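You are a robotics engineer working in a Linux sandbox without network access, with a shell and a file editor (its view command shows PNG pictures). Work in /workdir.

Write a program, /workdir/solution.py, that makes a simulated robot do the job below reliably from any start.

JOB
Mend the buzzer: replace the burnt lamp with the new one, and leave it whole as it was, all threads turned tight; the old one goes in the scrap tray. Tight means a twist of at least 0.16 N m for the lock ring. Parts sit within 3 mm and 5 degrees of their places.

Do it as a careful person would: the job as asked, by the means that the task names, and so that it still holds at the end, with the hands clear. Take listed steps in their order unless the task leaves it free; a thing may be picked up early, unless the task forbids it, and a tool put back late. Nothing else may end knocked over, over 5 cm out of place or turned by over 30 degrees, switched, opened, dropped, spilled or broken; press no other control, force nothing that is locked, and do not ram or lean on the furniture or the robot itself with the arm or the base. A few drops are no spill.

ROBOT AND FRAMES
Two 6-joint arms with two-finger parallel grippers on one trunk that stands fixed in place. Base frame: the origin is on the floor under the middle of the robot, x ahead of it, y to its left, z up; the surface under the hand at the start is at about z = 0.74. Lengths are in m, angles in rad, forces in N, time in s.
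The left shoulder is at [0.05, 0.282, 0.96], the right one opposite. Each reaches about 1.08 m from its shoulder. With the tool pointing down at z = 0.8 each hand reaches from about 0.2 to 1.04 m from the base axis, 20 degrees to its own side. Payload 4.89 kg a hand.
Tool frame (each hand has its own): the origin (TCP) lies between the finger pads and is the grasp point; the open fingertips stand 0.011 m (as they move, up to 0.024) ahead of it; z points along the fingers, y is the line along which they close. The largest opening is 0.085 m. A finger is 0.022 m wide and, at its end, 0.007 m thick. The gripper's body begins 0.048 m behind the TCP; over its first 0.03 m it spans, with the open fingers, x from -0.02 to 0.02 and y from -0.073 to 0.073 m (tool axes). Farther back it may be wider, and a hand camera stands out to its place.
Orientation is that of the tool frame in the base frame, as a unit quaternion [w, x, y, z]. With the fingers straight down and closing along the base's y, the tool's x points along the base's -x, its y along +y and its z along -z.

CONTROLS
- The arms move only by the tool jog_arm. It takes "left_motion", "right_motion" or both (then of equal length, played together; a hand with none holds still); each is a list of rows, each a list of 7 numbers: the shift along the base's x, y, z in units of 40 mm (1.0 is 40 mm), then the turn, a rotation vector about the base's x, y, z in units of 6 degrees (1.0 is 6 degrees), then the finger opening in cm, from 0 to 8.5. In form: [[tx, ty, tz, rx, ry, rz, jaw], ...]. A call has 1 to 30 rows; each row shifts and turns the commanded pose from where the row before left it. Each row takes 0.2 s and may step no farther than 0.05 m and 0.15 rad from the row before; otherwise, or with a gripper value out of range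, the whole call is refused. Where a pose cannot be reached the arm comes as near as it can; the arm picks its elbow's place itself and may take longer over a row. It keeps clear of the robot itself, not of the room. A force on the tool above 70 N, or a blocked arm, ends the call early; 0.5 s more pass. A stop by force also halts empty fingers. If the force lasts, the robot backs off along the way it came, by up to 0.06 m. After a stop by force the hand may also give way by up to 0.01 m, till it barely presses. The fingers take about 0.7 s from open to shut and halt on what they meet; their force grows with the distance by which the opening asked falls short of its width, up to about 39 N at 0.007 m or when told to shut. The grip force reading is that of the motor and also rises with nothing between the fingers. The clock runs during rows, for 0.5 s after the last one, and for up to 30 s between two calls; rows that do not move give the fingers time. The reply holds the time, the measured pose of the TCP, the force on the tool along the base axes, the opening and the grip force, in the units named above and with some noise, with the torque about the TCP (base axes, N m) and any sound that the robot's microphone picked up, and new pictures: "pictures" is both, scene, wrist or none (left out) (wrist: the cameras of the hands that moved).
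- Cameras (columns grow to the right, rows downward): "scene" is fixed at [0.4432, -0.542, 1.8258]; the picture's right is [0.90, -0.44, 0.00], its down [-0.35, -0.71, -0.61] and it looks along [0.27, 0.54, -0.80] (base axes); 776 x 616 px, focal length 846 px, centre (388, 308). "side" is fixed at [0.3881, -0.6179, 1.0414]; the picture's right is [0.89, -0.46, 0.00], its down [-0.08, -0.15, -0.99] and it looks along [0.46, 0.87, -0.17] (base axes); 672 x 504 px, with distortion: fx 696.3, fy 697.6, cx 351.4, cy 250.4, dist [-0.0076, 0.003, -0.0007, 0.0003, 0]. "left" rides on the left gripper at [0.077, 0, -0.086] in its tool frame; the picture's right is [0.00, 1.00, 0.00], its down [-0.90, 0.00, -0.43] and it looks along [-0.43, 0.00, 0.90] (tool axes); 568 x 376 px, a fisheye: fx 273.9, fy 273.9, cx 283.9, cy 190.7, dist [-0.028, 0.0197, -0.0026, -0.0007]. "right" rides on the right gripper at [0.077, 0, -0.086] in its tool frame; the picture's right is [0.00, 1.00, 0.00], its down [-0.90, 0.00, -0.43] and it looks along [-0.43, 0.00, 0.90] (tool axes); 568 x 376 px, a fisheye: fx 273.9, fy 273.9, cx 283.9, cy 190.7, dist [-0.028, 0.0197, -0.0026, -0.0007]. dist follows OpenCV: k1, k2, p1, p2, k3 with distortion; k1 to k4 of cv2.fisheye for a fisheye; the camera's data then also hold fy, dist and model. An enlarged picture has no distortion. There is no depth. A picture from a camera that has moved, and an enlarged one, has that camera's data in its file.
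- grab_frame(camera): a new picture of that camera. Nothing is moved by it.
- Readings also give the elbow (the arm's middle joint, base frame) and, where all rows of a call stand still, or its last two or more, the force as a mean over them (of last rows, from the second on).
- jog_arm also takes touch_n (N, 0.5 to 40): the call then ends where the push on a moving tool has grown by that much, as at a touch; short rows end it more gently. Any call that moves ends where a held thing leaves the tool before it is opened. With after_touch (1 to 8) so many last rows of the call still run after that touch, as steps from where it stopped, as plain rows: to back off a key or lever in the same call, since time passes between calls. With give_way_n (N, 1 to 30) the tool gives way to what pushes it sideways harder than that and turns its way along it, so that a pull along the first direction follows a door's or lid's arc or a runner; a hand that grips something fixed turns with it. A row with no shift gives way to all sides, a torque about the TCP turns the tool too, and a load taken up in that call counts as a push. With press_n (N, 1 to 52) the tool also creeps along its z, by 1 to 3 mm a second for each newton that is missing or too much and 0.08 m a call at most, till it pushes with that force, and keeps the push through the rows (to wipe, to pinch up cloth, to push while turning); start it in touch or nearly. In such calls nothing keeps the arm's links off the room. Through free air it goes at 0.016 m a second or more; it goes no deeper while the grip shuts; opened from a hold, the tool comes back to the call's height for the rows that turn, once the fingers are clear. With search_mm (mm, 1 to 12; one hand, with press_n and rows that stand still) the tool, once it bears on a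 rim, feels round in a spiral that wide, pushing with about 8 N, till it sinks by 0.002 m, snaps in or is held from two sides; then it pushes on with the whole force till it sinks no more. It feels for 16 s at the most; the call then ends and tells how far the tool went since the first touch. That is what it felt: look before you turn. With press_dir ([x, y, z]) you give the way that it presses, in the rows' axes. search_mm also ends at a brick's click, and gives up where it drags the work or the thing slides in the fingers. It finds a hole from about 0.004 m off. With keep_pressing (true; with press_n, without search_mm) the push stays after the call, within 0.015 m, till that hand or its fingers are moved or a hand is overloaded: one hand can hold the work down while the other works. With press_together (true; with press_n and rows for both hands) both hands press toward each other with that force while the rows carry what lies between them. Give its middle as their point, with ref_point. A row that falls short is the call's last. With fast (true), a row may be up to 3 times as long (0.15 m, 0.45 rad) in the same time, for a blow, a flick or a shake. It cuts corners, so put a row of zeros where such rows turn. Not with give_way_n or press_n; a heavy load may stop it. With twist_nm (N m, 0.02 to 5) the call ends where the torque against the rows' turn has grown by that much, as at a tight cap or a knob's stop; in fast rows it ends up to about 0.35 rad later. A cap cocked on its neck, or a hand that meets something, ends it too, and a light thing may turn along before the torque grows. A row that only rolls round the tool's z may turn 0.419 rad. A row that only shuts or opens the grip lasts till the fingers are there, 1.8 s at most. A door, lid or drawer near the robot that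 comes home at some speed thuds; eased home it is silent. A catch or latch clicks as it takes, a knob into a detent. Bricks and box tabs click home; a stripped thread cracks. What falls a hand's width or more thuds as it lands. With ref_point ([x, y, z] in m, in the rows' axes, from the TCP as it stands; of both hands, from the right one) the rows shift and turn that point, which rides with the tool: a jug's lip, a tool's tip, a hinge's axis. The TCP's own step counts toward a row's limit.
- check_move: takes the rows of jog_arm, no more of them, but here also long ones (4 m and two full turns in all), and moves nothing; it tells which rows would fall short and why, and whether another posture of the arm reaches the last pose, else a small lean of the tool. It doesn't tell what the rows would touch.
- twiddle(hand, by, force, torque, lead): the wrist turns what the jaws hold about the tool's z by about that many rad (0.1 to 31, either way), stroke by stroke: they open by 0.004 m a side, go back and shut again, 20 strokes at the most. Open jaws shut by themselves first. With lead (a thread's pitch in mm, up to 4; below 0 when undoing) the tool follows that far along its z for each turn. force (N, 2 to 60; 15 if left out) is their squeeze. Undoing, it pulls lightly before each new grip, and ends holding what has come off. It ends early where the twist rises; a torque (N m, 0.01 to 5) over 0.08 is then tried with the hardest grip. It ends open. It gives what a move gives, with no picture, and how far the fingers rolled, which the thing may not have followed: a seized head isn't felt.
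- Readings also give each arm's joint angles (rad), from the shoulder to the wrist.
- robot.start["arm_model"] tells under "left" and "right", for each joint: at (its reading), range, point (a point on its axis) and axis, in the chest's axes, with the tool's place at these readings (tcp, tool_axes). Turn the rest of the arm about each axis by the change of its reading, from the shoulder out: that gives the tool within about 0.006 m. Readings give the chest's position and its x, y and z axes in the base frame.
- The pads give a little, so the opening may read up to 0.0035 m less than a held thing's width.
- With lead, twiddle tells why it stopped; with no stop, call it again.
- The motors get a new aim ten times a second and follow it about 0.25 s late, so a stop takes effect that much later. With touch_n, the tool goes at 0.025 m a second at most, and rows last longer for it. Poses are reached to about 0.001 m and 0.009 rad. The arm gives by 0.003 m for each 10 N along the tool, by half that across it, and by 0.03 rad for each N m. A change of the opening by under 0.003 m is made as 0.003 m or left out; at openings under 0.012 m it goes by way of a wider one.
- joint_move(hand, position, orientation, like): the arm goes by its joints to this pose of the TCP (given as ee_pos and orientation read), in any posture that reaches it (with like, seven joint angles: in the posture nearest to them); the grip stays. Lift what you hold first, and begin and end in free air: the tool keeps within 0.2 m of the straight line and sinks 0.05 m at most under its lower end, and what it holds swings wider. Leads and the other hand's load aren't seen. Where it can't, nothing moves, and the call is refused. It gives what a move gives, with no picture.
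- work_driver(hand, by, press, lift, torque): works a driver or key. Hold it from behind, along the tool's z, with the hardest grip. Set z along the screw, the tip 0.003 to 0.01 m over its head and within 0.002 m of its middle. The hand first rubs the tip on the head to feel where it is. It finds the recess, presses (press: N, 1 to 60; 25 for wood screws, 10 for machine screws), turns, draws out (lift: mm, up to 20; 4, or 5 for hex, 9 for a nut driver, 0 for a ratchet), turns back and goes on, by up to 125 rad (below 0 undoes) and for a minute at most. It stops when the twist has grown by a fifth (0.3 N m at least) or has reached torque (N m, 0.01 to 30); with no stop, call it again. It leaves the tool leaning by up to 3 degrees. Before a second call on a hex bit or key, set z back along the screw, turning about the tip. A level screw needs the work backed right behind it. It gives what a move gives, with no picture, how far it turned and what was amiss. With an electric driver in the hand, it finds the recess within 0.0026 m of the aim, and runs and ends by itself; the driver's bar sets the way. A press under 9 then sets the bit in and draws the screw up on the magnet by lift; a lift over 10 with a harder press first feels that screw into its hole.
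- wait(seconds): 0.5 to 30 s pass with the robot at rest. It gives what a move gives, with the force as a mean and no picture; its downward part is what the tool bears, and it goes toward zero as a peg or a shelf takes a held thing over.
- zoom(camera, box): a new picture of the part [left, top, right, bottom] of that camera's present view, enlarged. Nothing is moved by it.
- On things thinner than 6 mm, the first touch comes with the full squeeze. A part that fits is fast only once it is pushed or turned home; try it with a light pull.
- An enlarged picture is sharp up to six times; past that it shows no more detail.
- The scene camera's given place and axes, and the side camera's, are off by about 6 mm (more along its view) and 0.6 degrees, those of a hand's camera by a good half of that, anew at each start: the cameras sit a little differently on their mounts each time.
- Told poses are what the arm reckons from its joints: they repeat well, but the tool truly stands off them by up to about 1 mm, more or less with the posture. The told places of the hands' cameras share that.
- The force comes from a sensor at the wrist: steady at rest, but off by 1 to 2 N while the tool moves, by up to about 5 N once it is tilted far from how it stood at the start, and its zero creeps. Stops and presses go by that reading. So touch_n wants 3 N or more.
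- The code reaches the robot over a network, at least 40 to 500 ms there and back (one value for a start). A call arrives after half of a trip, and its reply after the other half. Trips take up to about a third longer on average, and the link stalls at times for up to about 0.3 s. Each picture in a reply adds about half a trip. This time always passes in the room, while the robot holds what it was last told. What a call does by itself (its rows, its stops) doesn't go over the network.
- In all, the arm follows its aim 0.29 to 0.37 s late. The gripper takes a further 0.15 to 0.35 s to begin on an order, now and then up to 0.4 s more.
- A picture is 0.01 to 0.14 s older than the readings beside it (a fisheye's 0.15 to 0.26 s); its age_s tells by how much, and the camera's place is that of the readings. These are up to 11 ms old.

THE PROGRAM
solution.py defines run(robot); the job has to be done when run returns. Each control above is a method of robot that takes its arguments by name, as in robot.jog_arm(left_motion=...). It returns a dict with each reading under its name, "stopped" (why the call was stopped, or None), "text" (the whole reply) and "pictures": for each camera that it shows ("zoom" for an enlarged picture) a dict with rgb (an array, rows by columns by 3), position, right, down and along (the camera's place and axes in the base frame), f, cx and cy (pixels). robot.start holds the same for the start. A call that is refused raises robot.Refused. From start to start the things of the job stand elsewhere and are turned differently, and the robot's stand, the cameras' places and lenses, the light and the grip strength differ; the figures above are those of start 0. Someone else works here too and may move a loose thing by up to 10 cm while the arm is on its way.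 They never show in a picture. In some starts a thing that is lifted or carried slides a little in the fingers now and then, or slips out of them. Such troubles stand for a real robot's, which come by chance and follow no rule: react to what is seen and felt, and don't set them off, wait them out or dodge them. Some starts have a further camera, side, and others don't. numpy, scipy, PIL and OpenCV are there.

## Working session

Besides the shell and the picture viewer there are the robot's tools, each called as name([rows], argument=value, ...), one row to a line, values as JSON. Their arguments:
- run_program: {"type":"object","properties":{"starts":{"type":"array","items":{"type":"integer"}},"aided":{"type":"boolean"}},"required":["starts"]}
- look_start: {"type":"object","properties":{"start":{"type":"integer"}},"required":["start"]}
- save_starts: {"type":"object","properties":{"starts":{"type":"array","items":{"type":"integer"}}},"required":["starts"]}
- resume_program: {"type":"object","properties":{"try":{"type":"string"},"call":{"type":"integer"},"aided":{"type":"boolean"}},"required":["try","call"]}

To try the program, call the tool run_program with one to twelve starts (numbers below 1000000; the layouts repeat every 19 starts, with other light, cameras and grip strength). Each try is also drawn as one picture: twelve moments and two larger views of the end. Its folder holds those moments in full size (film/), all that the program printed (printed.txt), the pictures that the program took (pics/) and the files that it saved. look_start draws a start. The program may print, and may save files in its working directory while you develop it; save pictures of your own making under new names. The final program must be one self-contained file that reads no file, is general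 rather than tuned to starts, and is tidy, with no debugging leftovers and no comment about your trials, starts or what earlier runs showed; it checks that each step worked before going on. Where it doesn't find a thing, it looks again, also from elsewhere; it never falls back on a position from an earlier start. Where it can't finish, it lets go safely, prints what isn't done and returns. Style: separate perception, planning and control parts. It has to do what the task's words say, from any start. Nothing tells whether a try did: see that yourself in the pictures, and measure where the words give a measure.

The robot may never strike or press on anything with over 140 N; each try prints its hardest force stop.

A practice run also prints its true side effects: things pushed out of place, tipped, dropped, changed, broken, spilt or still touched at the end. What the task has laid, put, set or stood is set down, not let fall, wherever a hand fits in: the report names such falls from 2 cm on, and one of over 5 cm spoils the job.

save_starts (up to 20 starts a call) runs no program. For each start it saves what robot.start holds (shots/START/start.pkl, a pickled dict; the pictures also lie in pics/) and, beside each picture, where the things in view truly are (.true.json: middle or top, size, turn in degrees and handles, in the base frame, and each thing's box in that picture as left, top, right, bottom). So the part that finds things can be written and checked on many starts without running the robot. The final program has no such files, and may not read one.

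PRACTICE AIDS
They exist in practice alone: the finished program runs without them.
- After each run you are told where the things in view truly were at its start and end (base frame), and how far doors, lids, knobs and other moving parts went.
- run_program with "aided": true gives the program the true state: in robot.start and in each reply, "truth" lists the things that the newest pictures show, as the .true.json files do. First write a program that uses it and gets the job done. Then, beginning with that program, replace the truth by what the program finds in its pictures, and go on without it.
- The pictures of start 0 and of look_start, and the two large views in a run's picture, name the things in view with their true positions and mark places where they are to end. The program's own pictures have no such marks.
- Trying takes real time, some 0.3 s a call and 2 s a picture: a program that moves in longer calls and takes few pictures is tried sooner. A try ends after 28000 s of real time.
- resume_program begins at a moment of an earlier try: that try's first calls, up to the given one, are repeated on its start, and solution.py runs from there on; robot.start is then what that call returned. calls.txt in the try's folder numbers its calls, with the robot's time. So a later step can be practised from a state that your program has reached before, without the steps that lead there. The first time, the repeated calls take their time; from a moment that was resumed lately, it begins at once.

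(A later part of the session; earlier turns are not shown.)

```bash
cd /workdir && cat src/c_planning.py src/a_model.py
```

```text
# =============================================================================
# Planning
# =============================================================================

TRAVEL_MARGIN = 0.012
TRAVEL_HEIGHT, CARRY_HEIGHT = 0.105, 0.032     # over the table, of an empty hand and of a load
HOVER = 0.05            # from this height over a grip the part gets a last look
REACH = 0.93            # from a shoulder to the wrist; the robot is asked about each pose as well
WRIST = 0.242           # from the TCP back to the wrist
LEAN = 45 * DEG         # the farthest that a hand leans near the table


class Load(NamedTuple):
    """A part in a hand, with its lie in the tool frame and its width between the fingers."""
    part: Part
    lie: Lie
    width: float

    @property
    def released(self):
        """The opening that lets go of it."""
        return min(self.width + 2 * self.part.gap, FULL_OPENING)


class Grip(NamedTuple):
    pose: Pose
    opening: float
    width: float
    floored: bool       # the fingertips go right down to what the part lies on
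    stage: int          # how many more grips it takes until the part can be fitted
    cost: float


def shoulder(side):
    return np.array([0.06, 0.42 * side, 0.96])


def home(side, table):
    return Pose(np.array([0.55, 0.36 * side, table + 0.28]), DOWN)


def easy_yaw(side):
    """The yaw at which the last joint is about in the middle of its range."""
    return -0.25 * side


def lean_and_yaw(R, near):
    """Split an orientation into a lean from the upright and a yaw near the given one."""
    lean = unit(np.cross(-UP, R[:, 2])) * angle_between(-UP, R[:, 2])
    yaw = heading_of((rotation(-lean) @ R @ DOWN)[:, 0])
    return lean, near + wrap(yaw - near)


def trace(poses, side, stride, swing, first_yaw=None):
    """Small steps through the poses that keep the last joint off its stops."""
    steps = []
    lean, yaw = lean_and_yaw(poses[0].R, easy_yaw(side) if first_yaw is None else first_yaw)
    for start, goal in zip(poses, poses[1:]):
        goal_lean, goal_yaw = lean_and_yaw(goal.R, easy_yaw(side))
        turn = length(goal_lean - lean) + abs(goal_yaw - yaw)
        count = max(1, int(np.ceil(max(length(goal.p - start.p) / stride, turn / swing))))
        for share in np.arange(1, count + 1) / count:
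            axes = rotation(lean + share * (goal_lean - lean)) @ tool_axes(yaw + share * (goal_yaw - yaw))
            steps.append(Pose(start.p + share * (goal.p - start.p), axes))
        lean, yaw = goal_lean, goal_yaw
    return steps


def strain(pose, side):
    """How awkward a pose is for an arm; infinite where it is out of the question."""
    stretch = length(pose.world([0, 0, -WRIST]) - shoulder(side))
    twist = abs(lean_and_yaw(pose.R, easy_yaw(side))[1] - easy_yaw(side))
    if stretch > REACH or twist > 2.7:
        return np.inf
    return 0.1 * twist ** 2 + 0.5 * stretch + 20 * max(0, stretch - REACH + 0.06)


def hand_points(pose, opening, load=None):
    points = hand_skin(round(opening, 3))
    return pose.world(points if load is None else np.vstack([points, load.part.skin(load.lie)]))


def clearance(points, boxes):
    low, high = points.min(axis=0), points.max(axis=0)
    near = [box for box in boxes if box.distance((low + high) / 2) < length(high - low) / 2 + 0.03]
    return min([float(box.distance(points).min()) for box in near] + [0.03])


def route(start, goal, side, opening, load, boxes, table):
    """Poses that lead from start to goal clear of the boxes, or None. A load is carried low."""
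    floor = table + (CARRY_HEIGHT if load else TRAVEL_HEIGHT) - TRAVEL_MARGIN
    for height in np.arange(min(start.p[2], goal.p[2]), table + 0.45, 0.005):
        over = [pose.shifted(UP * max(0, height - pose.p[2])) for pose in (start, goal)]
        clouds = (hand_points(pose, opening, load) for pose in over[::-1] + trace(over, side, 0.015, 0.15))
        if all(min(clearance(points, boxes), points[:, 2].min() - floor) > TRAVEL_MARGIN for points in clouds):
            return over + [goal]
    return None


def viewpoint(mount, target, yaw, pitch, distance):
    """The hand's pose from which its camera sees the target clear of the fingers."""
    axes = tool_axes(yaw, pitch)
    sight = mount.R @ [0, -np.sin(8 * DEG), np.cos(8 * DEG)]
    return Pose(target - axes @ (mount.p + sight * distance), axes)


def viewpoints(mount, side, target, boxes, table, distance=0.22):
    """Poses from which an arm could look at the target, best first."""
    options = []
    for yaw, pitch in product(np.arange(-120, 121, 30) * DEG, (0, -20 * DEG)):
        pose = viewpoint(mount, target, yaw, pitch, distance)
        cost = strain(pose, side) + abs(pitch)
        points = hand_points(pose, FULL_OPENING)
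        if np.isfinite(cost) and min(clearance(points, boxes), points[:, 2].min() - table) > 0.02:
            eye = pose.world(mount.p)
            hidden = any(box.blocks(eye, target) and box.distance(target) > 0 for box in boxes)
            options.append((cost + 3 * hidden, pose))
    return [pose for _, pose in sorted(options, key=lambda option: option[0])]


def grips_to_go(part, lie, axes):
    """How many regrips must follow this grip until the part can be fitted."""
    axis = axes.T @ lie.axis
    slant = angle_between(axis, -UP)
    if part is NEW_LAMP:
        if abs(slant - LEAN) < 8 * DEG and axis[0] < 0:
            return 0
        return 1 if abs(slant - 90 * DEG) < LEAN + 5 * DEG else 2
    return int(np.searchsorted(np.array([10, 54, 140]) * DEG, slant))


def grip_shapes(part, lie):
    """(axes, point on the part, width, cost) of the ways in which the fingers can take it."""
    upright = abs(lie.axis[2]) > np.cos(8 * DEG)
    ahead = heading_of(lie.axis)
    pitches = list(np.arange(-3, 4) * LEAN / 3)
    for yaw in np.arange(-150, 181, 30) * DEG if upright else (ahead, ahead + np.pi):
        along = [] if upright else [np.arctan2(lie.axis @ level(yaw), lie.axis[2])]
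        for pitch, hold in product(pitches + along, part.holds):
            if abs(pitch) < hold.lean + DEG:
                yield tool_axes(yaw, pitch), lie.middle + lie.axis * hold.height, hold.width, abs(pitch) + hold.cost
    if abs(lie.axis[2]) < 0.2:      # end to end, where its sides are blocked
        for yaw, pitch, aside in product((ahead + np.pi / 2, ahead - np.pi / 2), pitches[1::2], (0, 4, -4, 7, -7)):
            point = lie.middle + level(yaw) * aside / 1000
            yield tool_axes(yaw, pitch), point, part.height, 2.5 + abs(pitch) + abs(aside) / 10


def grips(part, lie, side, scene, for_fitting):
    """Grips on a part that keep the hand clear of other things, best first."""
    boxes = scene.obstacles(but=part)
    floor = min(scene.floor_under(lie.middle), part.skin(lie)[:, 2].min() + 0.002)
    found = []
    for axes, point, width, cost in grip_shapes(part, lie):
        pose = Pose(point - axes[:, 2] * (fingertip(width) - part.depth), axes)
        lift = floor + 0.0012 - hand_points(pose, width)[:, 2].min()
        pose = pose.shifted(UP * max(lift, 0))
        cost += strain(pose, side)
        if lift > 0.008 or np.isinf(cost) or clearance(part.skin(lie), finger_boxes(pose, width)) < -0.0015:
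            continue
        stage = grips_to_go(part, lie, axes)
        if stage == 0 and part is NEW_LAMP and (point - lie.middle) @ lie.axis < part.holds[0].height - 1e-4:
            stage = 1
        for gap in (part.gap, 0.003):
            opening = min(width + 2 * gap, FULL_OPENING)
            points = np.vstack([hand_points(pose.shifted(UP * up), opening) for up in (0, 0.015, 0.03, HOVER)])
            room = clearance(points[points[:, 2] > floor + 0.004], boxes)
            if room > 0.0005:
                tight = 300 * max(0, 0.006 - room) + 60 * (part.gap - gap)
                found.append(Grip(pose, opening, width, lift > -0.001, stage, cost + tight + 3 * stage * for_fitting))
    return sorted(found, key=lambda grip: grip.cost)


def pitches_for(load, tilt):
    """Pitches of the hand that give the held part's axis this tilt."""
    x, _, z = DOWN @ load.lie.axis
    if np.hypot(x, z) < 0.5:
        return [0.0]
    return sorted({round(wrap(sign * tilt - np.arctan2(x, z)), 4) for sign in (1, -1)}, key=abs)


def resting_pitches(load):
    """Pitches at which the held part is best let go on a level place."""
    for tilt in load.part.rests:
        pitches = [pitch for pitch in pitches_for(load, tilt) if abs(pitch) < LEAN + 9 * DEG]
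        if pitches:
            return pitches
    return [np.clip(pitches_for(load, load.part.rests[0])[0], -LEAN, LEAN)]


def placings(load, spot, pitches, side, boxes):
    """Poses that rest the held part on the spot with the hand clear, as (cost, pose), best first."""
    found = []
    for (rank, pitch), yaw in product(enumerate(pitches), np.arange(-150, 181, 30) * DEG):
        axes = tool_axes(yaw, pitch)
        pose = Pose(spot - axes @ load.lie.middle, axes)
        pose = pose.shifted(UP * (spot[2] - hand_points(pose, load.width, load)[:, 2].min()))
        cost = strain(pose, side) + 0.5 * rank
        if np.isfinite(cost):
            points = hand_points(pose, load.released, load)
            room = clearance(points[points[:, 2] > spot[2] + 0.012], boxes)
            if room > 0.005:
                found.append((cost + 200 * max(0, 0.01 - room), pose))
    return sorted(found, key=lambda option: option[0])


def free_spots(scene, near):
    """Bare places on the table in both arms' reach, the nearest first."""
    points, room = scene.bare
    room = np.min([room] + [box.distance(points) for box in scene.obstacles()], axis=0)
    stretch = np.max([np.linalg.norm((points - shoulder(side))[:, :2], axis=1) for side in (1, -1)], axis=0)
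    cost = np.linalg.norm(points - near, axis=1) + 4 * np.maximum(0, 0.09 - room) + 3 * np.maximum(0, stretch - 0.84)
    spots = []
    for index in np.argsort(cost):
        if room[index] > 0.055 and all(length(points[index] - spot) > 0.04 for spot in spots):
            spots.append(np.array([*points[index, :2], scene.table]))
            if len(spots) == 12:
                break
    return spots


def table_placings(load, side, scene, near, stage=None):
    """Poses that lay the held part on the table; with a stage, so that a better grip can follow."""
    for spot in free_spots(scene, near):
        options = placings(load, spot, resting_pitches(load), side, scene.obstacles())
        if stage is not None:
            ahead = [(cost, pose, grips(load.part, load.lie.moved(pose), side, scene, True)) for cost, pose in options]
            options = sorted([(cost + next_grips[0].cost, pose) for cost, pose, next_grips in ahead
                              if next_grips and next_grips[0].stage < stage], key=lambda option: option[0])
        yield from (pose for _, pose in options[:2])


def tray_placings(load, side, scene):
    """Poses that lay the held part in the tray, as flat as the tray's walls allow."""
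    pitches = resting_pitches(load)[0] * np.array([1, 0.75, 0.5, 0.25, 0])
    spots = scene.tray.world([(x, y, TRAY_WALL) for x, y in ((0, 0), (0, 0.02), (0, -0.02), (-0.015, 0))])
    options = [(cost + 20 * length(spot - spots[0]), pose)
               for spot in spots for cost, pose in placings(load, spot, pitches, side, scene.obstacles())]
    return [pose for _, pose in sorted(options, key=lambda option: option[0])]


def fitting_pose(load, lie, side):
    """The pose that brings the held part to an upright lie, leaning toward the arm's own side."""
    pitch = pitches_for(load, 0)[0]
    yaw = side * np.sign(pitch) * 90 * DEG if abs(pitch) > 20 * DEG else 0.0
    axes = tool_axes(yaw, pitch)
    return Pose(lie.middle - axes @ load.lie.middle, axes)


def brace_pose(base, side, at_neck):
    """Shut fingertips on the base's top, on the arm's own side: by the neck, or in the nearer corner."""
    sides = [(sign * base.R[:, k], k) for k in (0, 1) for sign in (1, -1)]
    outward, k = max(sides, key=lambda option: side * option[0][1])
    corner = outward * (BASE_SIZE[k] / 2 - 0.011) + np.cross(UP, outward) * side * (BASE_SIZE[1 - k] / 2 - 0.017)
    axes = tool_axes(heading_of(-outward), -LEAN)
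    return Pose(base.p + (outward * 0.041 if at_neck else corner) - axes @ [0.011, 0, fingertip(0.0)], axes)


def pulling_pose(lamp, facing):
    """The grip on the seated lamp for the hand opposite a brace that points along `facing`."""
    axes = tool_axes(heading_of(-facing), -30 * DEG)
    return Pose(lamp.middle + UP * 0.0057 - axes[:, 2] * 0.014, axes)


def upright_pose(base, height, opening, yaw=0.0):
    """The hand straight over the neck, its fingertips at this height over the base's top."""
    return Pose(base.p + UP * (height + fingertip(opening)), tool_axes(yaw))


def held(part, lie, tool, width):
    """The load once the fingers have drawn the part to their middle."""
    local = lie.moved(tool.inverse())
    axis = unit(local.axis * [1, 0, 1]) if abs(local.axis[1]) < 0.7 else Y * np.sign(local.axis[1])
    return Load(part, Lie(local.middle * [1, 0, 1], axis), width)


def follow(grip, planned, seen):
    """The grip carried along from where a part was believed to lie to where it is."""
    turn = heading_of(seen.axis) - heading_of(planned.axis) if abs(planned.axis[2]) < 0.9 else 0.0
    axes = rotation(UP * turn)
    place = np.array([*seen.middle[:2], planned.middle[2]]) + axes @ (grip.pose.p - planned.middle)
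    return grip._replace(pose=Pose(place, axes @ grip.pose.R))


def settled(load, tool, scene):
    """How the part will lie once it is let go."""
    lie = load.lie.moved(tool)
    tilt = min(load.part.rests, key=lambda rest: abs(rest - lie.tilt))
    axis = UP * np.cos(tilt) + level(heading_of(lie.axis)) * np.sin(tilt)
    return load.part.resting([*lie.middle[:2], scene.floor_under(lie.middle)], axis)
"""Replace the buzzer's burnt lamp with the new one.

The file has five parts: models of the things and the hand, perception
(pictures to places), planning (places to hand poses), control (hand poses to
robot calls) and the job, which runs the steps and checks each of them.
Lengths are in m, angles in rad, forces in N, all in the robot's base frame.
"""
from contextlib import suppress
from functools import lru_cache
from itertools import combinations, islice, product
from typing import NamedTuple

import cv2
import numpy as np
from scipy import ndimage, optimize
from scipy.spatial.transform import Rotation

# =============================================================================
# Models
# =============================================================================

X, Y, UP = np.eye(3)
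DOWN = np.diag([-1.0, 1.0, -1.0])
DEG = np.pi / 180


class Setback(Exception):
    """A step did not work; it may be tried again after a new look."""


def unit(vector):
    return vector / np.maximum(np.linalg.norm(vector, axis=-1, keepdims=True), 1e-12)


def length(vector):
    return float(np.linalg.norm(vector))


def angle_between(a, b):
    return float(np.arccos(np.clip(unit(a) @ unit(b), -1, 1)))


def wrap(angle):
    return (angle + np.pi) % (2 * np.pi) - np.pi


def rotation(vector):
    return Rotation.from_rotvec(vector).as_matrix()


def rotation_vector(matrix):
    return Rotation.from_matrix(matrix).as_rotvec()


def level(heading):
    """The level unit vector with this heading."""
    return np.array([np.cos(heading), np.sin(heading), 0.0])


def heading_of(vector):
    return float(np.arctan2(vector[1], vector[0]))


def axes_around(axis):
    """A rotation whose z is the axis."""
    first = unit(np.cross(X if abs(axis[0]) < 0.7 else Y, axis))
    return np.column_stack([first, np.cross(axis, first), axis])


def tool_axes(yaw, pitch=0.0):
    """Fingers down, closing level; a positive pitch raises the camera's side."""
    return rotation(UP * yaw) @ rotation(Y * pitch) @ DOWN


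class Pose(NamedTuple):
    p: np.ndarray
    R: np.ndarray

    def world(self, points):
        return self.p + np.asarray(points) @ self.R.T

    def local(self, points):
        return (np.asarray(points) - self.p) @ self.R

    def then(self, other):
        return Pose(self.world(other.p), self.R @ other.R)

    def inverse(self):
        return Pose(-self.p @ self.R, self.R.T)

    def shifted(self, shift):
        return Pose(self.p + shift, self.R)


class Lie(NamedTuple):
    """Where a round part is: its middle, and its axis from foot to top."""
    middle: np.ndarray
    axis: np.ndarray

    @property
    def pose(self):
        return Pose(self.middle, axes_around(self.axis))

    @property
    def tilt(self):
        return angle_between(self.axis, UP)

    def moved(self, pose):
        return Lie(pose.world(self.middle), pose.R @ self.axis)


class Box(NamedTuple):
    pose: Pose
    half: np.ndarray

    @classmethod
    def spanning(cls, pose, low, high):
        low, high = np.array(low), np.array(high)
        return cls(Pose(pose.world((low + high) / 2), pose.R), np.abs(high - low) / 2)

    def padded(self, margin):
        return type(self)(self.pose, self.half + margin)

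    def _beyond(self, local):
        return np.abs(local) - self.half

    def _crossings(self, start, way):
        """Where lines enter and leave the room between each pair of faces."""
        near, far = (-self.half - start) / way, (self.half - start) / way
        return np.minimum(near, far), np.maximum(near, far)

    def distance(self, points):
        """Distance of the points from the body, negative inside it."""
        out = self._beyond(self.pose.local(points))
        return np.linalg.norm(np.maximum(out, 0), axis=-1) + np.minimum(out.max(axis=-1), 0)

    def entry(self, starts, ends):
        """The share of each way at which it first meets the body; infinite where it never does."""
        start = self.pose.local(starts)
        way = self.pose.local(ends) - start
        enter, leave = self._crossings(start, np.where(np.abs(way) < 1e-9, 1e-9, way))
        enter, leave = enter.max(axis=-1), leave.min(axis=-1)
        return np.where((enter < leave) & (leave > 0), enter, np.inf)

    def blocks(self, eye, points):
        """Whether the body stands between the eye and each of the points."""
        return self.entry(eye, points) < 0.995

    def skin(self, spacing):
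        """Points spread over the box's faces."""
        ticks = [np.linspace(-h, h, int(np.ceil(2 * h / spacing)) + 1) for h in self.half]
        grid = np.array(list(product(*ticks)))
        return self.pose.world(grid[np.isclose(np.abs(grid), self.half).any(axis=1)])


class Drum(Box):
    """The cylinder round a box's z that just fits into it."""

    def _beyond(self, local):
        return np.stack([np.hypot(local[..., 0], local[..., 1]), np.abs(local[..., 2])], axis=-1) - self.half[1:]

    def _crossings(self, start, way):
        enter, leave = Box._crossings(self, start, way)
        start, way = start[..., :2], way[..., :2]
        speed = np.sum(way ** 2, axis=-1)
        middle = -np.sum(way * start, axis=-1) / speed
        half = np.sqrt(np.maximum(middle ** 2 - (np.sum(start ** 2, axis=-1) - self.half[0] ** 2) / speed, 0))
        enter[..., 0], leave[..., 0] = middle - half, middle + half
        return enter, leave


ORIGIN = Pose(np.zeros(3), np.eye(3))


class Hold(NamedTuple):
    height: float       # from the part's middle
    width: float
    lean: float
    cost: float


class Part:
    """A body of revolution. Its measures are given in mm from its foot.

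    section: (height, radius, whether that rim shows as a line) round half its cross-section
    marks:   (height, radius, colour) of places with a telling colour
    rests:   the tilts at which it stays on a table, in degrees, the handiest first
    seat:    height of its foot over the base's top when it is fitted
    proud:   how much higher it sits before it is pressed or screwed home
    holds:   (height, width, most lean of the hand in degrees, cost) of places to grip it, the best first
    depth:   how far the fingertips go past that place
    gap:     room between it and each open finger
    """

    def __init__(self, name, section, marks, rests, seat, proud, holds, depth, gap):
        self.name = name
        self.height = max(h for h, _, _ in section) / 1000
        self.section = np.array(section, float)[:, :2] / 1000 - [self.height / 2, 0]
        self.sharp = [bool(sharp) for _, _, sharp in section]
        self.marks = [(h / 1000 - self.height / 2, r / 1000, colour) for h, r, colour in marks]
        self.radius = self.section[:, 1].max()
        self.rests = np.array(rests) * DEG
        self.holds = [Hold(h / 1000 - self.height / 2, w / 1000, lean * DEG, cost) for h, w, lean, cost in holds]
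        self.width = self.holds[0].width
        self.seat, self.proud, self.depth, self.gap = np.array([seat, proud, depth, gap]) / 1000

    def skin(self, lie):
        turns = np.linspace(0, 2 * np.pi, 24, endpoint=False)
        return lie.pose.world([(r * np.cos(t), r * np.sin(t), h) for h, r in self.section for t in turns])

    def box(self, lie):
        return Drum(lie.pose, np.array([self.radius, self.radius, self.height / 2]))

    def steps(self, lie):
        """Drums that follow its outline more closely than its box does."""
        rims = [rim for rim in self.section if np.all(self.section >= rim, axis=1).sum() == 1]
        return [Drum.spanning(lie.pose, (-r, -r, -self.height / 2), (r, r, h)) for h, r in rims]

    def resting(self, spot, axis):
        """The part with this axis, its lowest point level with the spot."""
        lie = Lie(np.array(spot, float), axis)
        return Lie(lie.middle + UP * (spot[2] - self.skin(lie)[:, 2].min()), axis)


def lamp(name, head):
    section = [(0, 0, 0), (0, 2.5, 0), (1.3, 3.75, 0), (10, 3.75, 1), (10, 7.5, 1), (21.5, 7.5, 1),
               (31, 7.5, 0), (35, 5.4, 0), (36.3, 1.5, 0), (36.3, 0, 0)]
    marks = [(2.5, 3.75, "brass"), (5, 3.75, "brass"), (24, 7.5, head), (29, 7.5, head)]
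    holds = [(24, 15, 45, 0), (18, 15, 45, 0.3), (13, 15, 45, 0.6), (28, 15, 45, 1), (8, 15, 15, 1.2), (33, 15, 15, 1.5)]
    return Part(name, section, marks, rests=[90], seat=8, proud=1, holds=holds, depth=6.5, gap=7.5)


NEW_LAMP, OLD_LAMP = lamp("new lamp", "white"), lamp("burnt lamp", "black")
DOME = Part("red dome",
            [(0, 18.5, 1), (0, 24.5, 1), (3, 24.5, 1), (3, 21.5, 1), (30, 21.5, 0), (38, 17, 0), (42, 9, 0),
             (42, 0, 0), (39, 0, 0), (30, 18.5, 0)],
            [(8, 21.5, "red"), (18, 21.5, "red"), (28, 21.5, "red"), (40, 13, "red"), (0, 21.5, "red")],
            rests=[0, 96, 180], seat=12, proud=0, holds=[(24, 43, 45, 0), (1.5, 49, 45, 2)], depth=13, gap=11)
RING = Part("lock ring",
            [(0, 25, 1), (0, 29.6, 1), (15.3, 29.6, 0), (17, 28.3, 0), (17, 22.4, 1), (12, 22.4, 1), (12, 25, 0)],
            [], rests=[0, 90, 180], seat=3, proud=6, holds=[(8.5, 60, 45, 0)], depth=5, gap=10)
PARTS = (RING, DOME, OLD_LAMP, NEW_LAMP)

TABLE_HEIGHT = 0.74     # roughly; it is measured before anything is touched
BASE_SIZE = np.array([0.12, 0.15, 0.038])
NECK_RADIUS, SPIGOT_RADIUS, NECK_HEIGHT = 0.025, 0.018, 0.018
TRAY_SIZE, TRAY_WALL = np.array([0.10, 0.13, 0.028]), 0.004
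HOLDER_SIZE = np.array([0.05, 0.11, 0.016])
LEAFLET_WIDTH, LEAFLET_LENGTH, LEAFLET_LEAN = 0.42, 0.29, 19 * DEG
THREAD_PITCH = 0.002
FULL_OPENING = 0.085


def fingertip(opening):
    """How far the fingertips stand ahead of the TCP; they swing forward as they close."""
    swing = np.sqrt(0.05715 ** 2 - (0.0376 - (FULL_OPENING - opening) / 2) ** 2)
    return min(0.024, swing - 0.032)


def finger_boxes(pose, opening):
    tip, pad = fingertip(opening), opening / 2
    shapes = [(0.011, pad, pad + 0.007, tip - 0.038, tip),
              (0.008, pad + 0.007, pad + 0.0135, tip - 0.038, tip - 0.004),
              (0.020, pad, pad + 0.027, tip - 0.056, tip - 0.036)]
    return [Box.spanning(pose, (-x, side * inner, back), (x, side * outer, front))
            for x, inner, outer, back, front in shapes for side in (1, -1)]


def body_boxes(pose):
    """The gripper's linkage, housing and plug, and the wrist."""
    return [Box.spanning(pose, low, high) for low, high in (
        ((-0.020, -0.073, -0.090), (0.020, 0.073, -0.048)),
        ((-0.040, -0.040, -0.190), (0.040, 0.040, -0.070)),
        ((-0.066, -0.022, -0.125), (-0.035, 0.022, -0.080)),
        ((-0.055, -0.055, -0.310), (0.055, 0.055, -0.190)))]


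def camera_box(pose):
    lens = pose.then(Pose(np.array([0.077, 0, -0.086]), rotation(Y * -25.5 * DEG)))
    return Box.spanning(lens, (-0.023, -0.023, -0.035), (0.023, 0.023, 0.003))


@lru_cache(maxsize=None)
def hand_skin(opening):
    return np.vstack([box.skin(0.005) for box in finger_boxes(ORIGIN, opening)]
                     + [box.skin(0.02) for box in body_boxes(ORIGIN) + [camera_box(ORIGIN)]])


class Scene:
    """What is known of the table at the moment."""

    def __init__(self):
        self.table = TABLE_HEIGHT
        self.base = None        # middle of the base's top, x along its short side
        self.tray = None        # middle of the tray's underside, x along its short side
        self.holder = None      # a box round the lamp holder
        self.leaflet = None     # a box round the leaflet
        self.bare = None        # points of the table top, and how far each is from anything
        self.fitted = {RING, DOME, OLD_LAMP}    # the parts that sit on the base's neck
        self.lies = {}          # where each loose part was last seen or left
        self.lost = {}          # where each missing part was last known to be

    def forget(self, part):
        self.fitted.discard(part)
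        self.lies.pop(part, None)
        self.lost.pop(part, None)

    def note(self, part, lie):
        self.forget(part)
        self.lies[part] = lie

    def note_fitted(self, part):
        self.forget(part)
        self.fitted.add(part)

    def note_lost(self, part, place):
        self.forget(part)
        self.lost[part] = place

    def seated(self, part, proud=False):
        return Lie(self.base.p + UP * (part.seat + proud * part.proud + part.height / 2), UP)

    def on_seat(self, part, lie):
        off = lie.middle - self.seated(part).middle
        return length(off[:2]) < 0.003 and -0.003 < off[2] < part.proud + 0.003 and lie.tilt < 5 * DEG

    def summit(self):
        """The height of the buzzer's highest point."""
        return self.base.p[2] + max([NECK_HEIGHT] + [part.seat + part.height for part in self.fitted])

    def base_boxes(self):
        x, y, z = BASE_SIZE
        drums = [(NECK_RADIUS, DOME.seat), (SPIGOT_RADIUS, NECK_HEIGHT)]
        return ([Box.spanning(self.base, (-x / 2, -y / 2, -z), (x / 2, y / 2, 0))]
                + [Drum.spanning(self.base, (-r, -r, 0), (r, r, top)) for r, top in drums])

    def tray_boxes(self):
        x, y, z = TRAY_SIZE * [0.5, 0.5, 1]
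        walls = [((-x, -y, 0), (x, y, TRAY_WALL))]
        for side in (1, -1):
            walls += [((side * (x - TRAY_WALL), -y, 0), (side * x, y, z)),
                      ((-x, side * (y - TRAY_WALL), 0), (x, side * y, z))]
        return [Box.spanning(self.tray, low, high) for low, high in walls]

    def fixtures(self):
        """Boxes round everything on the table but the parts."""
        return ([box for box in (self.holder, self.leaflet) if box]
                + (self.base_boxes() if self.base else []) + (self.tray_boxes() if self.tray else []))

    def placed(self):
        """{part: lie} of the loose and the fitted parts."""
        return {**self.lies, **{part: self.seated(part) for part in PARTS if self.base and part in self.fitted}}

    def obstacles(self, but=None):
        return self.fixtures() + [part.box(lie) for part, lie in self.placed().items() if part is not but]

    def shapes(self, but=None):
        """Like the obstacles, but with the parts drawn tightly."""
        return self.fixtures() + [drum for part, lie in self.placed().items() if part is not but
                                  for drum in part.steps(lie)]

    def in_tray(self, point):
        local = self.tray.local(point)
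        return bool(np.all(np.abs(local[:2]) < TRAY_SIZE[:2] / 2 - TRAY_WALL) and local[2] < TRAY_SIZE[2])

    def fallen_on_base(self):
        """The loose parts that lie on the base or lean over it, the highest first."""
        fallen = [part for part, lie in self.lies.items()
                  if np.all(np.abs(self.base.local(part.skin(lie))[:, :2]) < BASE_SIZE[:2] / 2 - 0.003, axis=1).any()]
        return sorted(fallen, key=lambda part: -self.lies[part].middle[2])

    def floor_under(self, points, with_parts=False):
        """The height at which something let down over each point would come to rest."""
        feet = np.asarray(points) * [1, 1, 0] + UP * self.table
        drops = [box.entry(feet + UP, feet) for box in (self.shapes() if with_parts else self.fixtures())]
        return self.table + 1 - np.min(drops, axis=0, initial=1)
```

```bash
cd /workdir && cat src/b0_view.py src/b1_table.py src/b2_base.py
```

```text
# =============================================================================
# Perception
# =============================================================================

PIXEL_MIDDLE = 0.5      # pixel coordinates count from the corner of the first pixel


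class View:
    """A picture and the geometry of the camera that took it."""

    def __init__(self, picture, correction=ORIGIN, screens=(), gains=1.0):
        self.screens = list(screens)
        self.rgb = np.clip(picture["rgb"] * gains + 0.5, 0, 255).astype(np.uint8)
        self.glare = (picture["rgb"].max(axis=2) > 250).astype(np.uint8)
        axes = np.column_stack([picture["right"], picture["down"], picture["along"]])
        self.told = Pose(np.array(picture["position"], float), Rotation.from_matrix(axes).as_matrix())
        self.pose = self.told.then(correction)
        self.focal = np.array([picture["f"], picture.get("fy", picture["f"])])
        self.centre = np.array([picture["cx"], picture["cy"]])
        self.size = np.array(self.rgb.shape[1::-1])
        self.fisheye = picture["dist"] if picture.get("model") == "fisheye" else None

    def _bend(self, angle):
        return angle * np.polyval([*self.fisheye[::-1], 1], angle ** 2)

    def pixels(self, points, pose=None):
        local = (pose or self.pose).local(points)
        across, depth = local[..., :2], local[..., 2:]
        if self.fisheye is None:
            return self.centre + self.focal * across / np.maximum(depth, 1e-4)
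        angle = np.arctan2(np.linalg.norm(across, axis=-1, keepdims=True), depth)
        return self.centre + self.focal * unit(across) * self._bend(np.minimum(angle, 1.6))

    def rays(self, pixels):
        across = (np.asarray(pixels, float) - self.centre) / self.focal
        radius = np.linalg.norm(across, axis=-1, keepdims=True)
        if self.fisheye is None:
            angle = np.arctan(radius)
        else:
            angles = np.linspace(0, 1.6, 400)
            angle = np.interp(radius, self._bend(angles), angles)
        return np.concatenate([unit(across) * np.sin(angle), np.cos(angle)], axis=-1) @ self.pose.R.T

    def at_height(self, pixels, height):
        """The points at this height that the pixels show."""
        rays = self.rays(pixels)
        return self.pose.p + rays * (height - self.pose.p[2]) / np.minimum(rays[..., 2:], -1e-3)

    def shows(self, points):
        """Whether each point lies in the picture with no screen in front of it."""
        pixels = self.pixels(points)
        seen = np.all((pixels > 2) & (pixels < self.size - 3), axis=-1)
        seen &= unit(self.pose.local(points))[..., 2] > np.cos(57 * DEG)
        for box in self.screens:
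            seen &= ~box.blocks(self.pose.p, points)
        return seen


class Lens:
    """A hand camera: how it is told to sit on the hand, and the corrections to that and to its colours."""

    def __init__(self, picture, tool):
        self.sample = View(picture)
        self.mount = tool.inverse().then(self.sample.told)
        self.correction, self.gains = ORIGIN, np.ones(3)

    def view(self, picture, screens):
        return View(picture, self.correction, screens, self.gains)

    def window(self, tool, target, radius):
        """The square part of the picture round the target, for a zoom."""
        camera = tool.then(self.mount).then(self.correction)
        size = self.sample.size
        half = np.clip(self.sample.focal[0] * np.arctan(radius / length(target - camera.p)), 45, size[1] / 2 - 1)
        middle = np.clip(self.sample.pixels(target, camera), half, size - half - 1)
        return [float(value) for value in (*(middle - half), *(middle + half))]


# ---- colours ----------------------------------------------------------------

def logs(rgb):
    return np.log(np.asarray(rgb, np.float32) + 6)


def is_red(rgb):
    r, g, b = np.moveaxis(logs(rgb), -1, 0)
    return (r - g > 0.45) & (g - b < 0.4 * (r - g))


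def is_orange(rgb):
    r, g, b = np.moveaxis(logs(rgb), -1, 0)
    return (r - b > 0.55) & (r - g > 0.12) & (g - b > 0.4 * (r - g))


def is_brass(rgb):
    r, g, b = np.moveaxis(logs(rgb), -1, 0)
    return (g - b > 0.33) & (r - g > -0.04) & (r - g < 1.2 * (g - b))


def greyness(off):
    """How much less green a colour is than the table, from their difference in logs."""
    return off[..., 0] + off[..., 2] - 2 * off[..., 1]


def sample(image, pixels):
    """The image's values at pixels of shape (rows, columns, 2)."""
    pixels = np.clip(pixels - PIXEL_MIDDLE, -5, 5000).astype(np.float32)
    return cv2.remap(image, pixels, None, cv2.INTER_LINEAR, borderMode=cv2.BORDER_REPLICATE)


def disc(radius):
    size = 2 * int(round(radius)) + 1
    return cv2.getStructuringElement(cv2.MORPH_ELLIPSE, (size, size))


def opened(mask, radius):
    return cv2.morphologyEx(mask.astype(np.uint8), cv2.MORPH_OPEN, disc(radius)) > 0


def grown(mask, radius):
    return cv2.dilate(mask.astype(np.uint8), disc(radius)) > 0


def patches(mask):
    labels, count = ndimage.label(mask)
    return [labels == label for label in range(1, count + 1)]


# ---- the table --------------------------------------------------------------

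class Chart:
    """Several views laid over a grid on the table.

    A cell counts as a kind of surface only where the views agree on it at that
    surface's height, which rules out the pictures printed on the leaflet.
    """

    CELL = 0.0025

    def __init__(self, views, table):
        self.views, self.table = views, table
        xs, ys = np.arange(0.36, 1.12, self.CELL), np.arange(-0.62, 0.62, self.CELL)
        self.cells = np.stack(np.meshgrid(xs, ys, [0.0], indexing="ij"), axis=-1)[:, :, 0]
        self.shown = [view.shows(self.points(0)[::2, ::2]).repeat(2, 0).repeat(2, 1)[:len(xs), :len(ys)]
                      for view in views]
        self.shown = [~grown(~shown, 3) for shown in self.shown]
        self.backdrops = [self._backdrop(view, shown) for view, shown in zip(views, self.shown)]
        self.bare = opened(self._any_shows_table(0), 2)

    def points(self, height):
        return self.cells + UP * (self.table + height)

    def colours(self, view, height):
        return sample(cv2.GaussianBlur(view.rgb, (0, 0), 0.7), view.pixels(self.points(height)))

    def _backdrop(self, view, shown):
        """How the bare table would look in each cell: a smooth fit to its commonest colour."""
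        x, y = (self.cells[..., 0] - 0.7) / 0.4, self.cells[..., 1] / 0.6
        terms = np.stack([x ** i * y ** j for i in range(4) for j in range(4 - i)], axis=-1)
        usable = shown[::3, ::3]
        rows, values = terms[::3, ::3][usable], logs(self.colours(view, 0))[::3, ::3][usable]
        central = (np.abs(rows[:, 1]) < 0.7) & (np.abs(rows[:, 4] + 0.1) < 0.55)
        level_colour = np.median(values[central if central.any() else slice(None)], axis=0)
        change = np.zeros((terms.shape[-1], 3))
        for limit in (0.06, 0.05, 0.04, 0.04, 0.04):
            off = values - level_colour - rows @ change
            good = (np.ptp(off, axis=1) < limit) & (np.abs(off[:, 1]) < 6 * limit)
            change = np.linalg.solve(rows[good].T @ rows[good] + 2 * np.eye(len(change)),
                                     rows[good].T @ (values[good] - level_colour))
        return (level_colour + terms @ change).astype(np.float32)

    def _is_table(self, view, backdrop, height):
        off = logs(self.colours(view, height)) - backdrop
        return (greyness(off) < 0.11) & (np.ptp(off, axis=-1) < 0.13) & (off[..., 1] > -0.6) & (off[..., 1] < 0.25)

    def _any_shows_table(self, height):
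        """Cells through which the table is seen. Glare spoils colours, so it counts only where all views have it."""
        table = [shown & self._is_table(view, backdrop, height)
                 for view, shown, backdrop in zip(self.views, self.shown, self.backdrops)]
        sound = [shown & ~grown(sample(view.glare, view.pixels(self.points(height))), 2)
                 for view, shown in zip(self.views, self.shown)]
        return np.any(table & (sound | ~np.any(sound, axis=0)), axis=0)

    def agreed(self, test, height):
        """Cells for which test(colours, table's colours) holds in all views that show them."""
        votes = [shown & test(self.colours(view, height), backdrop)
                 for view, shown, backdrop in zip(self.views, self.shown, self.backdrops)]
        count = np.sum(self.shown, axis=0)
        return (count > 0) & (np.sum(votes, axis=0) >= count)

    def dark(self, height):
        def test(rgb, table):
            off = logs(rgb) - table
            return (off[..., 1] < -0.3) & (greyness(off) > 0.11) & ~is_orange(rgb)
        return self.agreed(test, height)

    def rectangle(self, patch, height):
        """The smallest rectangle round a patch: its pose, x along the short side, and its size."""
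        (x, y), size, turn = cv2.minAreaRect(self.cells[patch][:, :2].astype(np.float32))
        yaw = turn * DEG + (np.pi / 2 if size[0] > size[1] else 0)
        pose = Pose(np.array([x, y, self.table + height]), rotation(UP * wrap(2 * yaw) / 2))
        return pose, np.sort(size)

    def depth_in(self, mask):
        """How far inside the mask each cell lies."""
        return ndimage.distance_transform_edt(np.pad(mask, 1))[1:-1, 1:-1] * self.CELL

    def covered(self, boxes, margin):
        """Cells under any of the boxes."""
        mask = np.zeros(self.bare.shape, bool)
        for box in boxes:
            mask |= np.all(np.abs(box.pose.local(self.points(0))[..., :2]) < box.half[:2] + margin, axis=-1)
        return mask

    def find_block(self, mask, size):
        """The top of the free-standing patch that comes nearest to the size, or None."""
        best, found = 0.035, None
        for patch in patches(opened(ndimage.binary_fill_holes(mask), 4)):
            pose, measured = self.rectangle(patch, size[2])
            around = grown(patch, 10) & ~grown(patch, 5)
            misfit = length(measured - size[:2])
            if misfit < best and self.bare[around].mean() > 0.4:
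                best, found = misfit, pose
        return found

    def find_dark_block(self, size, known):
        return self.find_block(self.dark(size[2]) & ~self.covered(known, 0.004), size)

    def find_tray(self):
        rim = self.find_block(self.agreed(lambda rgb, _: is_orange(rgb), TRAY_SIZE[2]), TRAY_SIZE)
        return rim and rim.shifted(-UP * TRAY_SIZE[2])

    def find_leaflet(self):
        """A box round the leaflet: its foot is the longest straight edge that ends the bare table."""
        hidden = opened(~self.bare, 16) & np.any(self.shown, axis=0) & (self.cells[..., 0] > 0.6)
        edge = self.points(0)[hidden & np.roll(self.bare, 2, axis=0)]
        lines = []
        for yaw in np.arange(-50, 51) * DEG:
            depths = edge @ level(yaw)
            counts, bins = np.histogram(depths, np.arange(0.0, 1.4, 0.003))
            depth = bins[np.argmax(np.convolve(counts, [1, 1, 1], "same"))] + 0.0015
            lines.append((yaw, edge[np.abs(depths - depth) < 0.005]))
        yaw, foot = max(lines, key=lambda line: len(line[1]))
        if len(foot) < 160:
            return None
        frame = Pose(foot.mean(axis=0), rotation(UP * yaw) @ rotation(Y * LEAFLET_LEAN))
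        low, high = np.percentile(frame.local(foot)[:, 1], [1, 99])
        spare = max(0.02, LEAFLET_WIDTH - (high - low))
        return Box.spanning(frame, (-0.004, low - spare, 0), (0.25, high + spare, LEAFLET_LENGTH))

    def _unexplained(self, height, within, known):
        """Cells that hide the table from every view at this height, and not because of a known box."""
        seen = np.zeros(within.shape, bool)
        for view, shown, backdrop in zip(self.views, self.shown, self.backdrops):
            odd = shown & within & ~self._is_table(view, backdrop, height)
            behind = view.at_height(view.pixels(self.points(height)[odd]), self.table)
            odd[odd] = ~np.any([box.padded(0.003).blocks(view.pose.p, behind) for box in known], axis=0)
            seen |= odd
        return opened(seen & ~self._any_shows_table(height), 1)

    def find_strays(self, known):
        """(place, area) of whatever lies on the table that no known box accounts for."""
        top = max(patches(self.bare), key=np.sum)
        outline = cv2.convexHull(np.argwhere(top)[:, ::-1].astype(np.int32))
        inward = self.depth_in(cv2.fillConvexPoly(np.zeros(top.shape, np.uint8), outline, 1))
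        strays = (self._unexplained(0.008, inward > 0.015, known)
                  | self._unexplained(1.8 * RING.radius, inward > 0.08, known))     # a ring on its edge
        return [(self.points(0)[strays & patch].mean(axis=0), np.sum(strays & patch) * self.CELL ** 2)
                for patch in patches(grown(strays, 4))]

    def room(self):
        """Points of the bare table, and how far each is from its edge or from anything on it."""
        keep = self.bare[::4, ::4]
        return self.points(0.002)[::4, ::4][keep], self.depth_in(self.bare)[::4, ::4][keep]


def lay_out(chart, scene):
    """Enter the leaflet, the tray, the lamp holder and the bare table; gives the base's rough pose."""
    scene.leaflet = chart.find_leaflet() or scene.leaflet
    known = [scene.leaflet] if scene.leaflet else []
    base = chart.find_dark_block(BASE_SIZE, known) or scene.base
    scene.tray = chart.find_tray() or scene.tray
    holder = chart.find_dark_block(HOLDER_SIZE, known + ([Box(base, BASE_SIZE / 2)] if base else []))
    if holder:
        scene.holder = Box(holder.shifted(-UP * HOLDER_SIZE[2] / 2), HOLDER_SIZE / 2)
    scene.bare = chart.room()
    return base


def tray_share(view, tray):
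    """How much of the tray's floor and rim shows orange where it is believed to be."""
    floor = [(x, y, TRAY_WALL) for x in np.linspace(-0.035, 0.035, 8) for y in np.linspace(-0.05, 0.05, 11)]
    points = tray.world(floor)
    points = points[view.shows(points)]
    return float(is_orange(sample(view.rgb, view.pixels(points)[None])).mean()) if len(points) > 10 else 0.0


# ---- the base, and calibration on its screws ---------------------------------

SCREWS = np.array([(x * 0.047, y * 0.062, 0.0005) for x in (1, -1) for y in (1, -1)])
SCREW_RADIUS = 0.003
BASE_GREY = np.array([71, 70, 70])


def bright_dots(view, middle, reach):
    """Screw heads on a dark level face round the given point, as points on that face."""
    cell = 0.0005
    ticks = np.arange(-reach, reach, cell)
    face = middle + np.stack(np.meshgrid(ticks, ticks, [0.0], indexing="ij"), axis=-1)[:, :, 0]
    grey = sample(view.rgb.mean(axis=2, dtype=np.float32), view.pixels(face))
    rim = disc(0.0068 / cell)
    cv2.circle(rim, (len(rim) // 2,) * 2, int(0.0056 / cell), 0, -1)
    smooth = cv2.GaussianBlur(grey, (0, 0), 0.0012 / cell)
    contrast = logs(smooth) - logs(cv2.dilate(grey, rim))
    peaks = np.argwhere((contrast > 0.15) & (contrast == cv2.dilate(contrast, disc(10))))
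    dots, half = [], int(0.0055 / cell)
    for row, column in peaks:
        if min(row, column) < half or max(row, column) >= len(ticks) - half:
            continue
        window = np.s_[row - half:row + half + 1, column - half:column + half + 1]
        ground = np.percentile(grey[window], 25)
        weight = np.clip((grey[window] - ground) / (smooth[row, column] - ground) - 0.3, 0, 0.4) * disc(half)
        if 0.5 < (weight > 0.2).sum() * cell ** 2 / (np.pi * SCREW_RADIUS ** 2) < 2.2:
            dots.append(np.tensordot(weight, face[window]) / weight.sum())
    margin = 2 * SCREW_RADIUS * np.array([X, Y, -X, -Y])
    return np.array([dot for dot in dots if view.shows(dot + margin).all()]).reshape(-1, 3)


def find_screws(view, guess, doubt):
    """{screw's number: its pixel} for a base within doubt of the guess."""
    dots = bright_dots(view, guess.p, 0.09 + doubt)
    best, found = (0, 0.0), {}
    for (a, b), (i, j) in product(combinations(dots, 2), product(range(4), repeat=2)):
        scale = length(a - b) / max(length(SCREWS[i] - SCREWS[j]), 1e-6)
        if abs(scale - 1) > 0.1:
            continue
        axes = rotation(UP * (heading_of(a - b) - heading_of(SCREWS[i] - SCREWS[j])))
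        pose = Pose((a + b) / 2 - scale * axes @ (SCREWS[i] + SCREWS[j]) / 2, axes)
        gaps = np.linalg.norm(pose.world(scale * SCREWS)[:, None] - dots, axis=2)
        matches = {n: gaps[n].argmin() for n in range(4) if gaps[n].min() < 0.005}
        off = np.linalg.norm(pose.world(SCREWS) - guess.world(SCREWS), axis=1).max()
        near = length(pose.p - guess.p) < doubt and axes[:, 0] @ guess.R[:, 0] > -0.01
        if near and (len(matches) > 2 or off < 0.005) and (len(matches), -off) > best:
            best, found = (len(matches), -off), {n: view.pixels(dots[k]) for n, k in matches.items()}
    return found


def colour_gains(views, base):
    """The factors that give the base's top its true grey in these views."""
    points = base.world([(x, y, 0) for x in np.linspace(-0.04, 0.04, 5) for y in (-0.05, 0.05)])
    colours = [sample(view.rgb, view.pixels(points)[None])[0] for view in views]
    return BASE_GREY / np.median(np.vstack(colours), axis=0)


def fit_base(sightings, guess, correction, calibrate):
    """The base's pose from (view, screws) pairs of one camera, and that camera's correction.

    Gives (pose, correction, worst misfit in pixels). The correction and the
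    base's height are only worked out anew when calibrate is set.
    """
    def unpack(values):
        values = np.concatenate([values, np.zeros(10 - len(values))])
        base = Pose(guess.p + values[[0, 1, 3]], rotation(UP * values[2]) @ guess.R)
        return base, correction.then(Pose(values[4:7], rotation(values[7:])))

    def misfits(values):
        base, fixed = unpack(values)
        return np.concatenate([view.pixels(base.world(SCREWS[n]), view.told.then(fixed)) - pixel
                               for view, screws in sightings for n, pixel in screws.items()])

    spread = np.array([1, 1, 10, 0.03] + [0.004] * 3 + [0.5 * DEG] * 3)[:10 if calibrate else 3]
    result = optimize.least_squares(lambda values: np.concatenate([misfits(values) / 0.3, values / spread]),
                                    np.zeros(len(spread)), loss="soft_l1", f_scale=2, x_scale=0.01)
    return *unpack(result.x), float(np.abs(misfits(result.x)).max())
```

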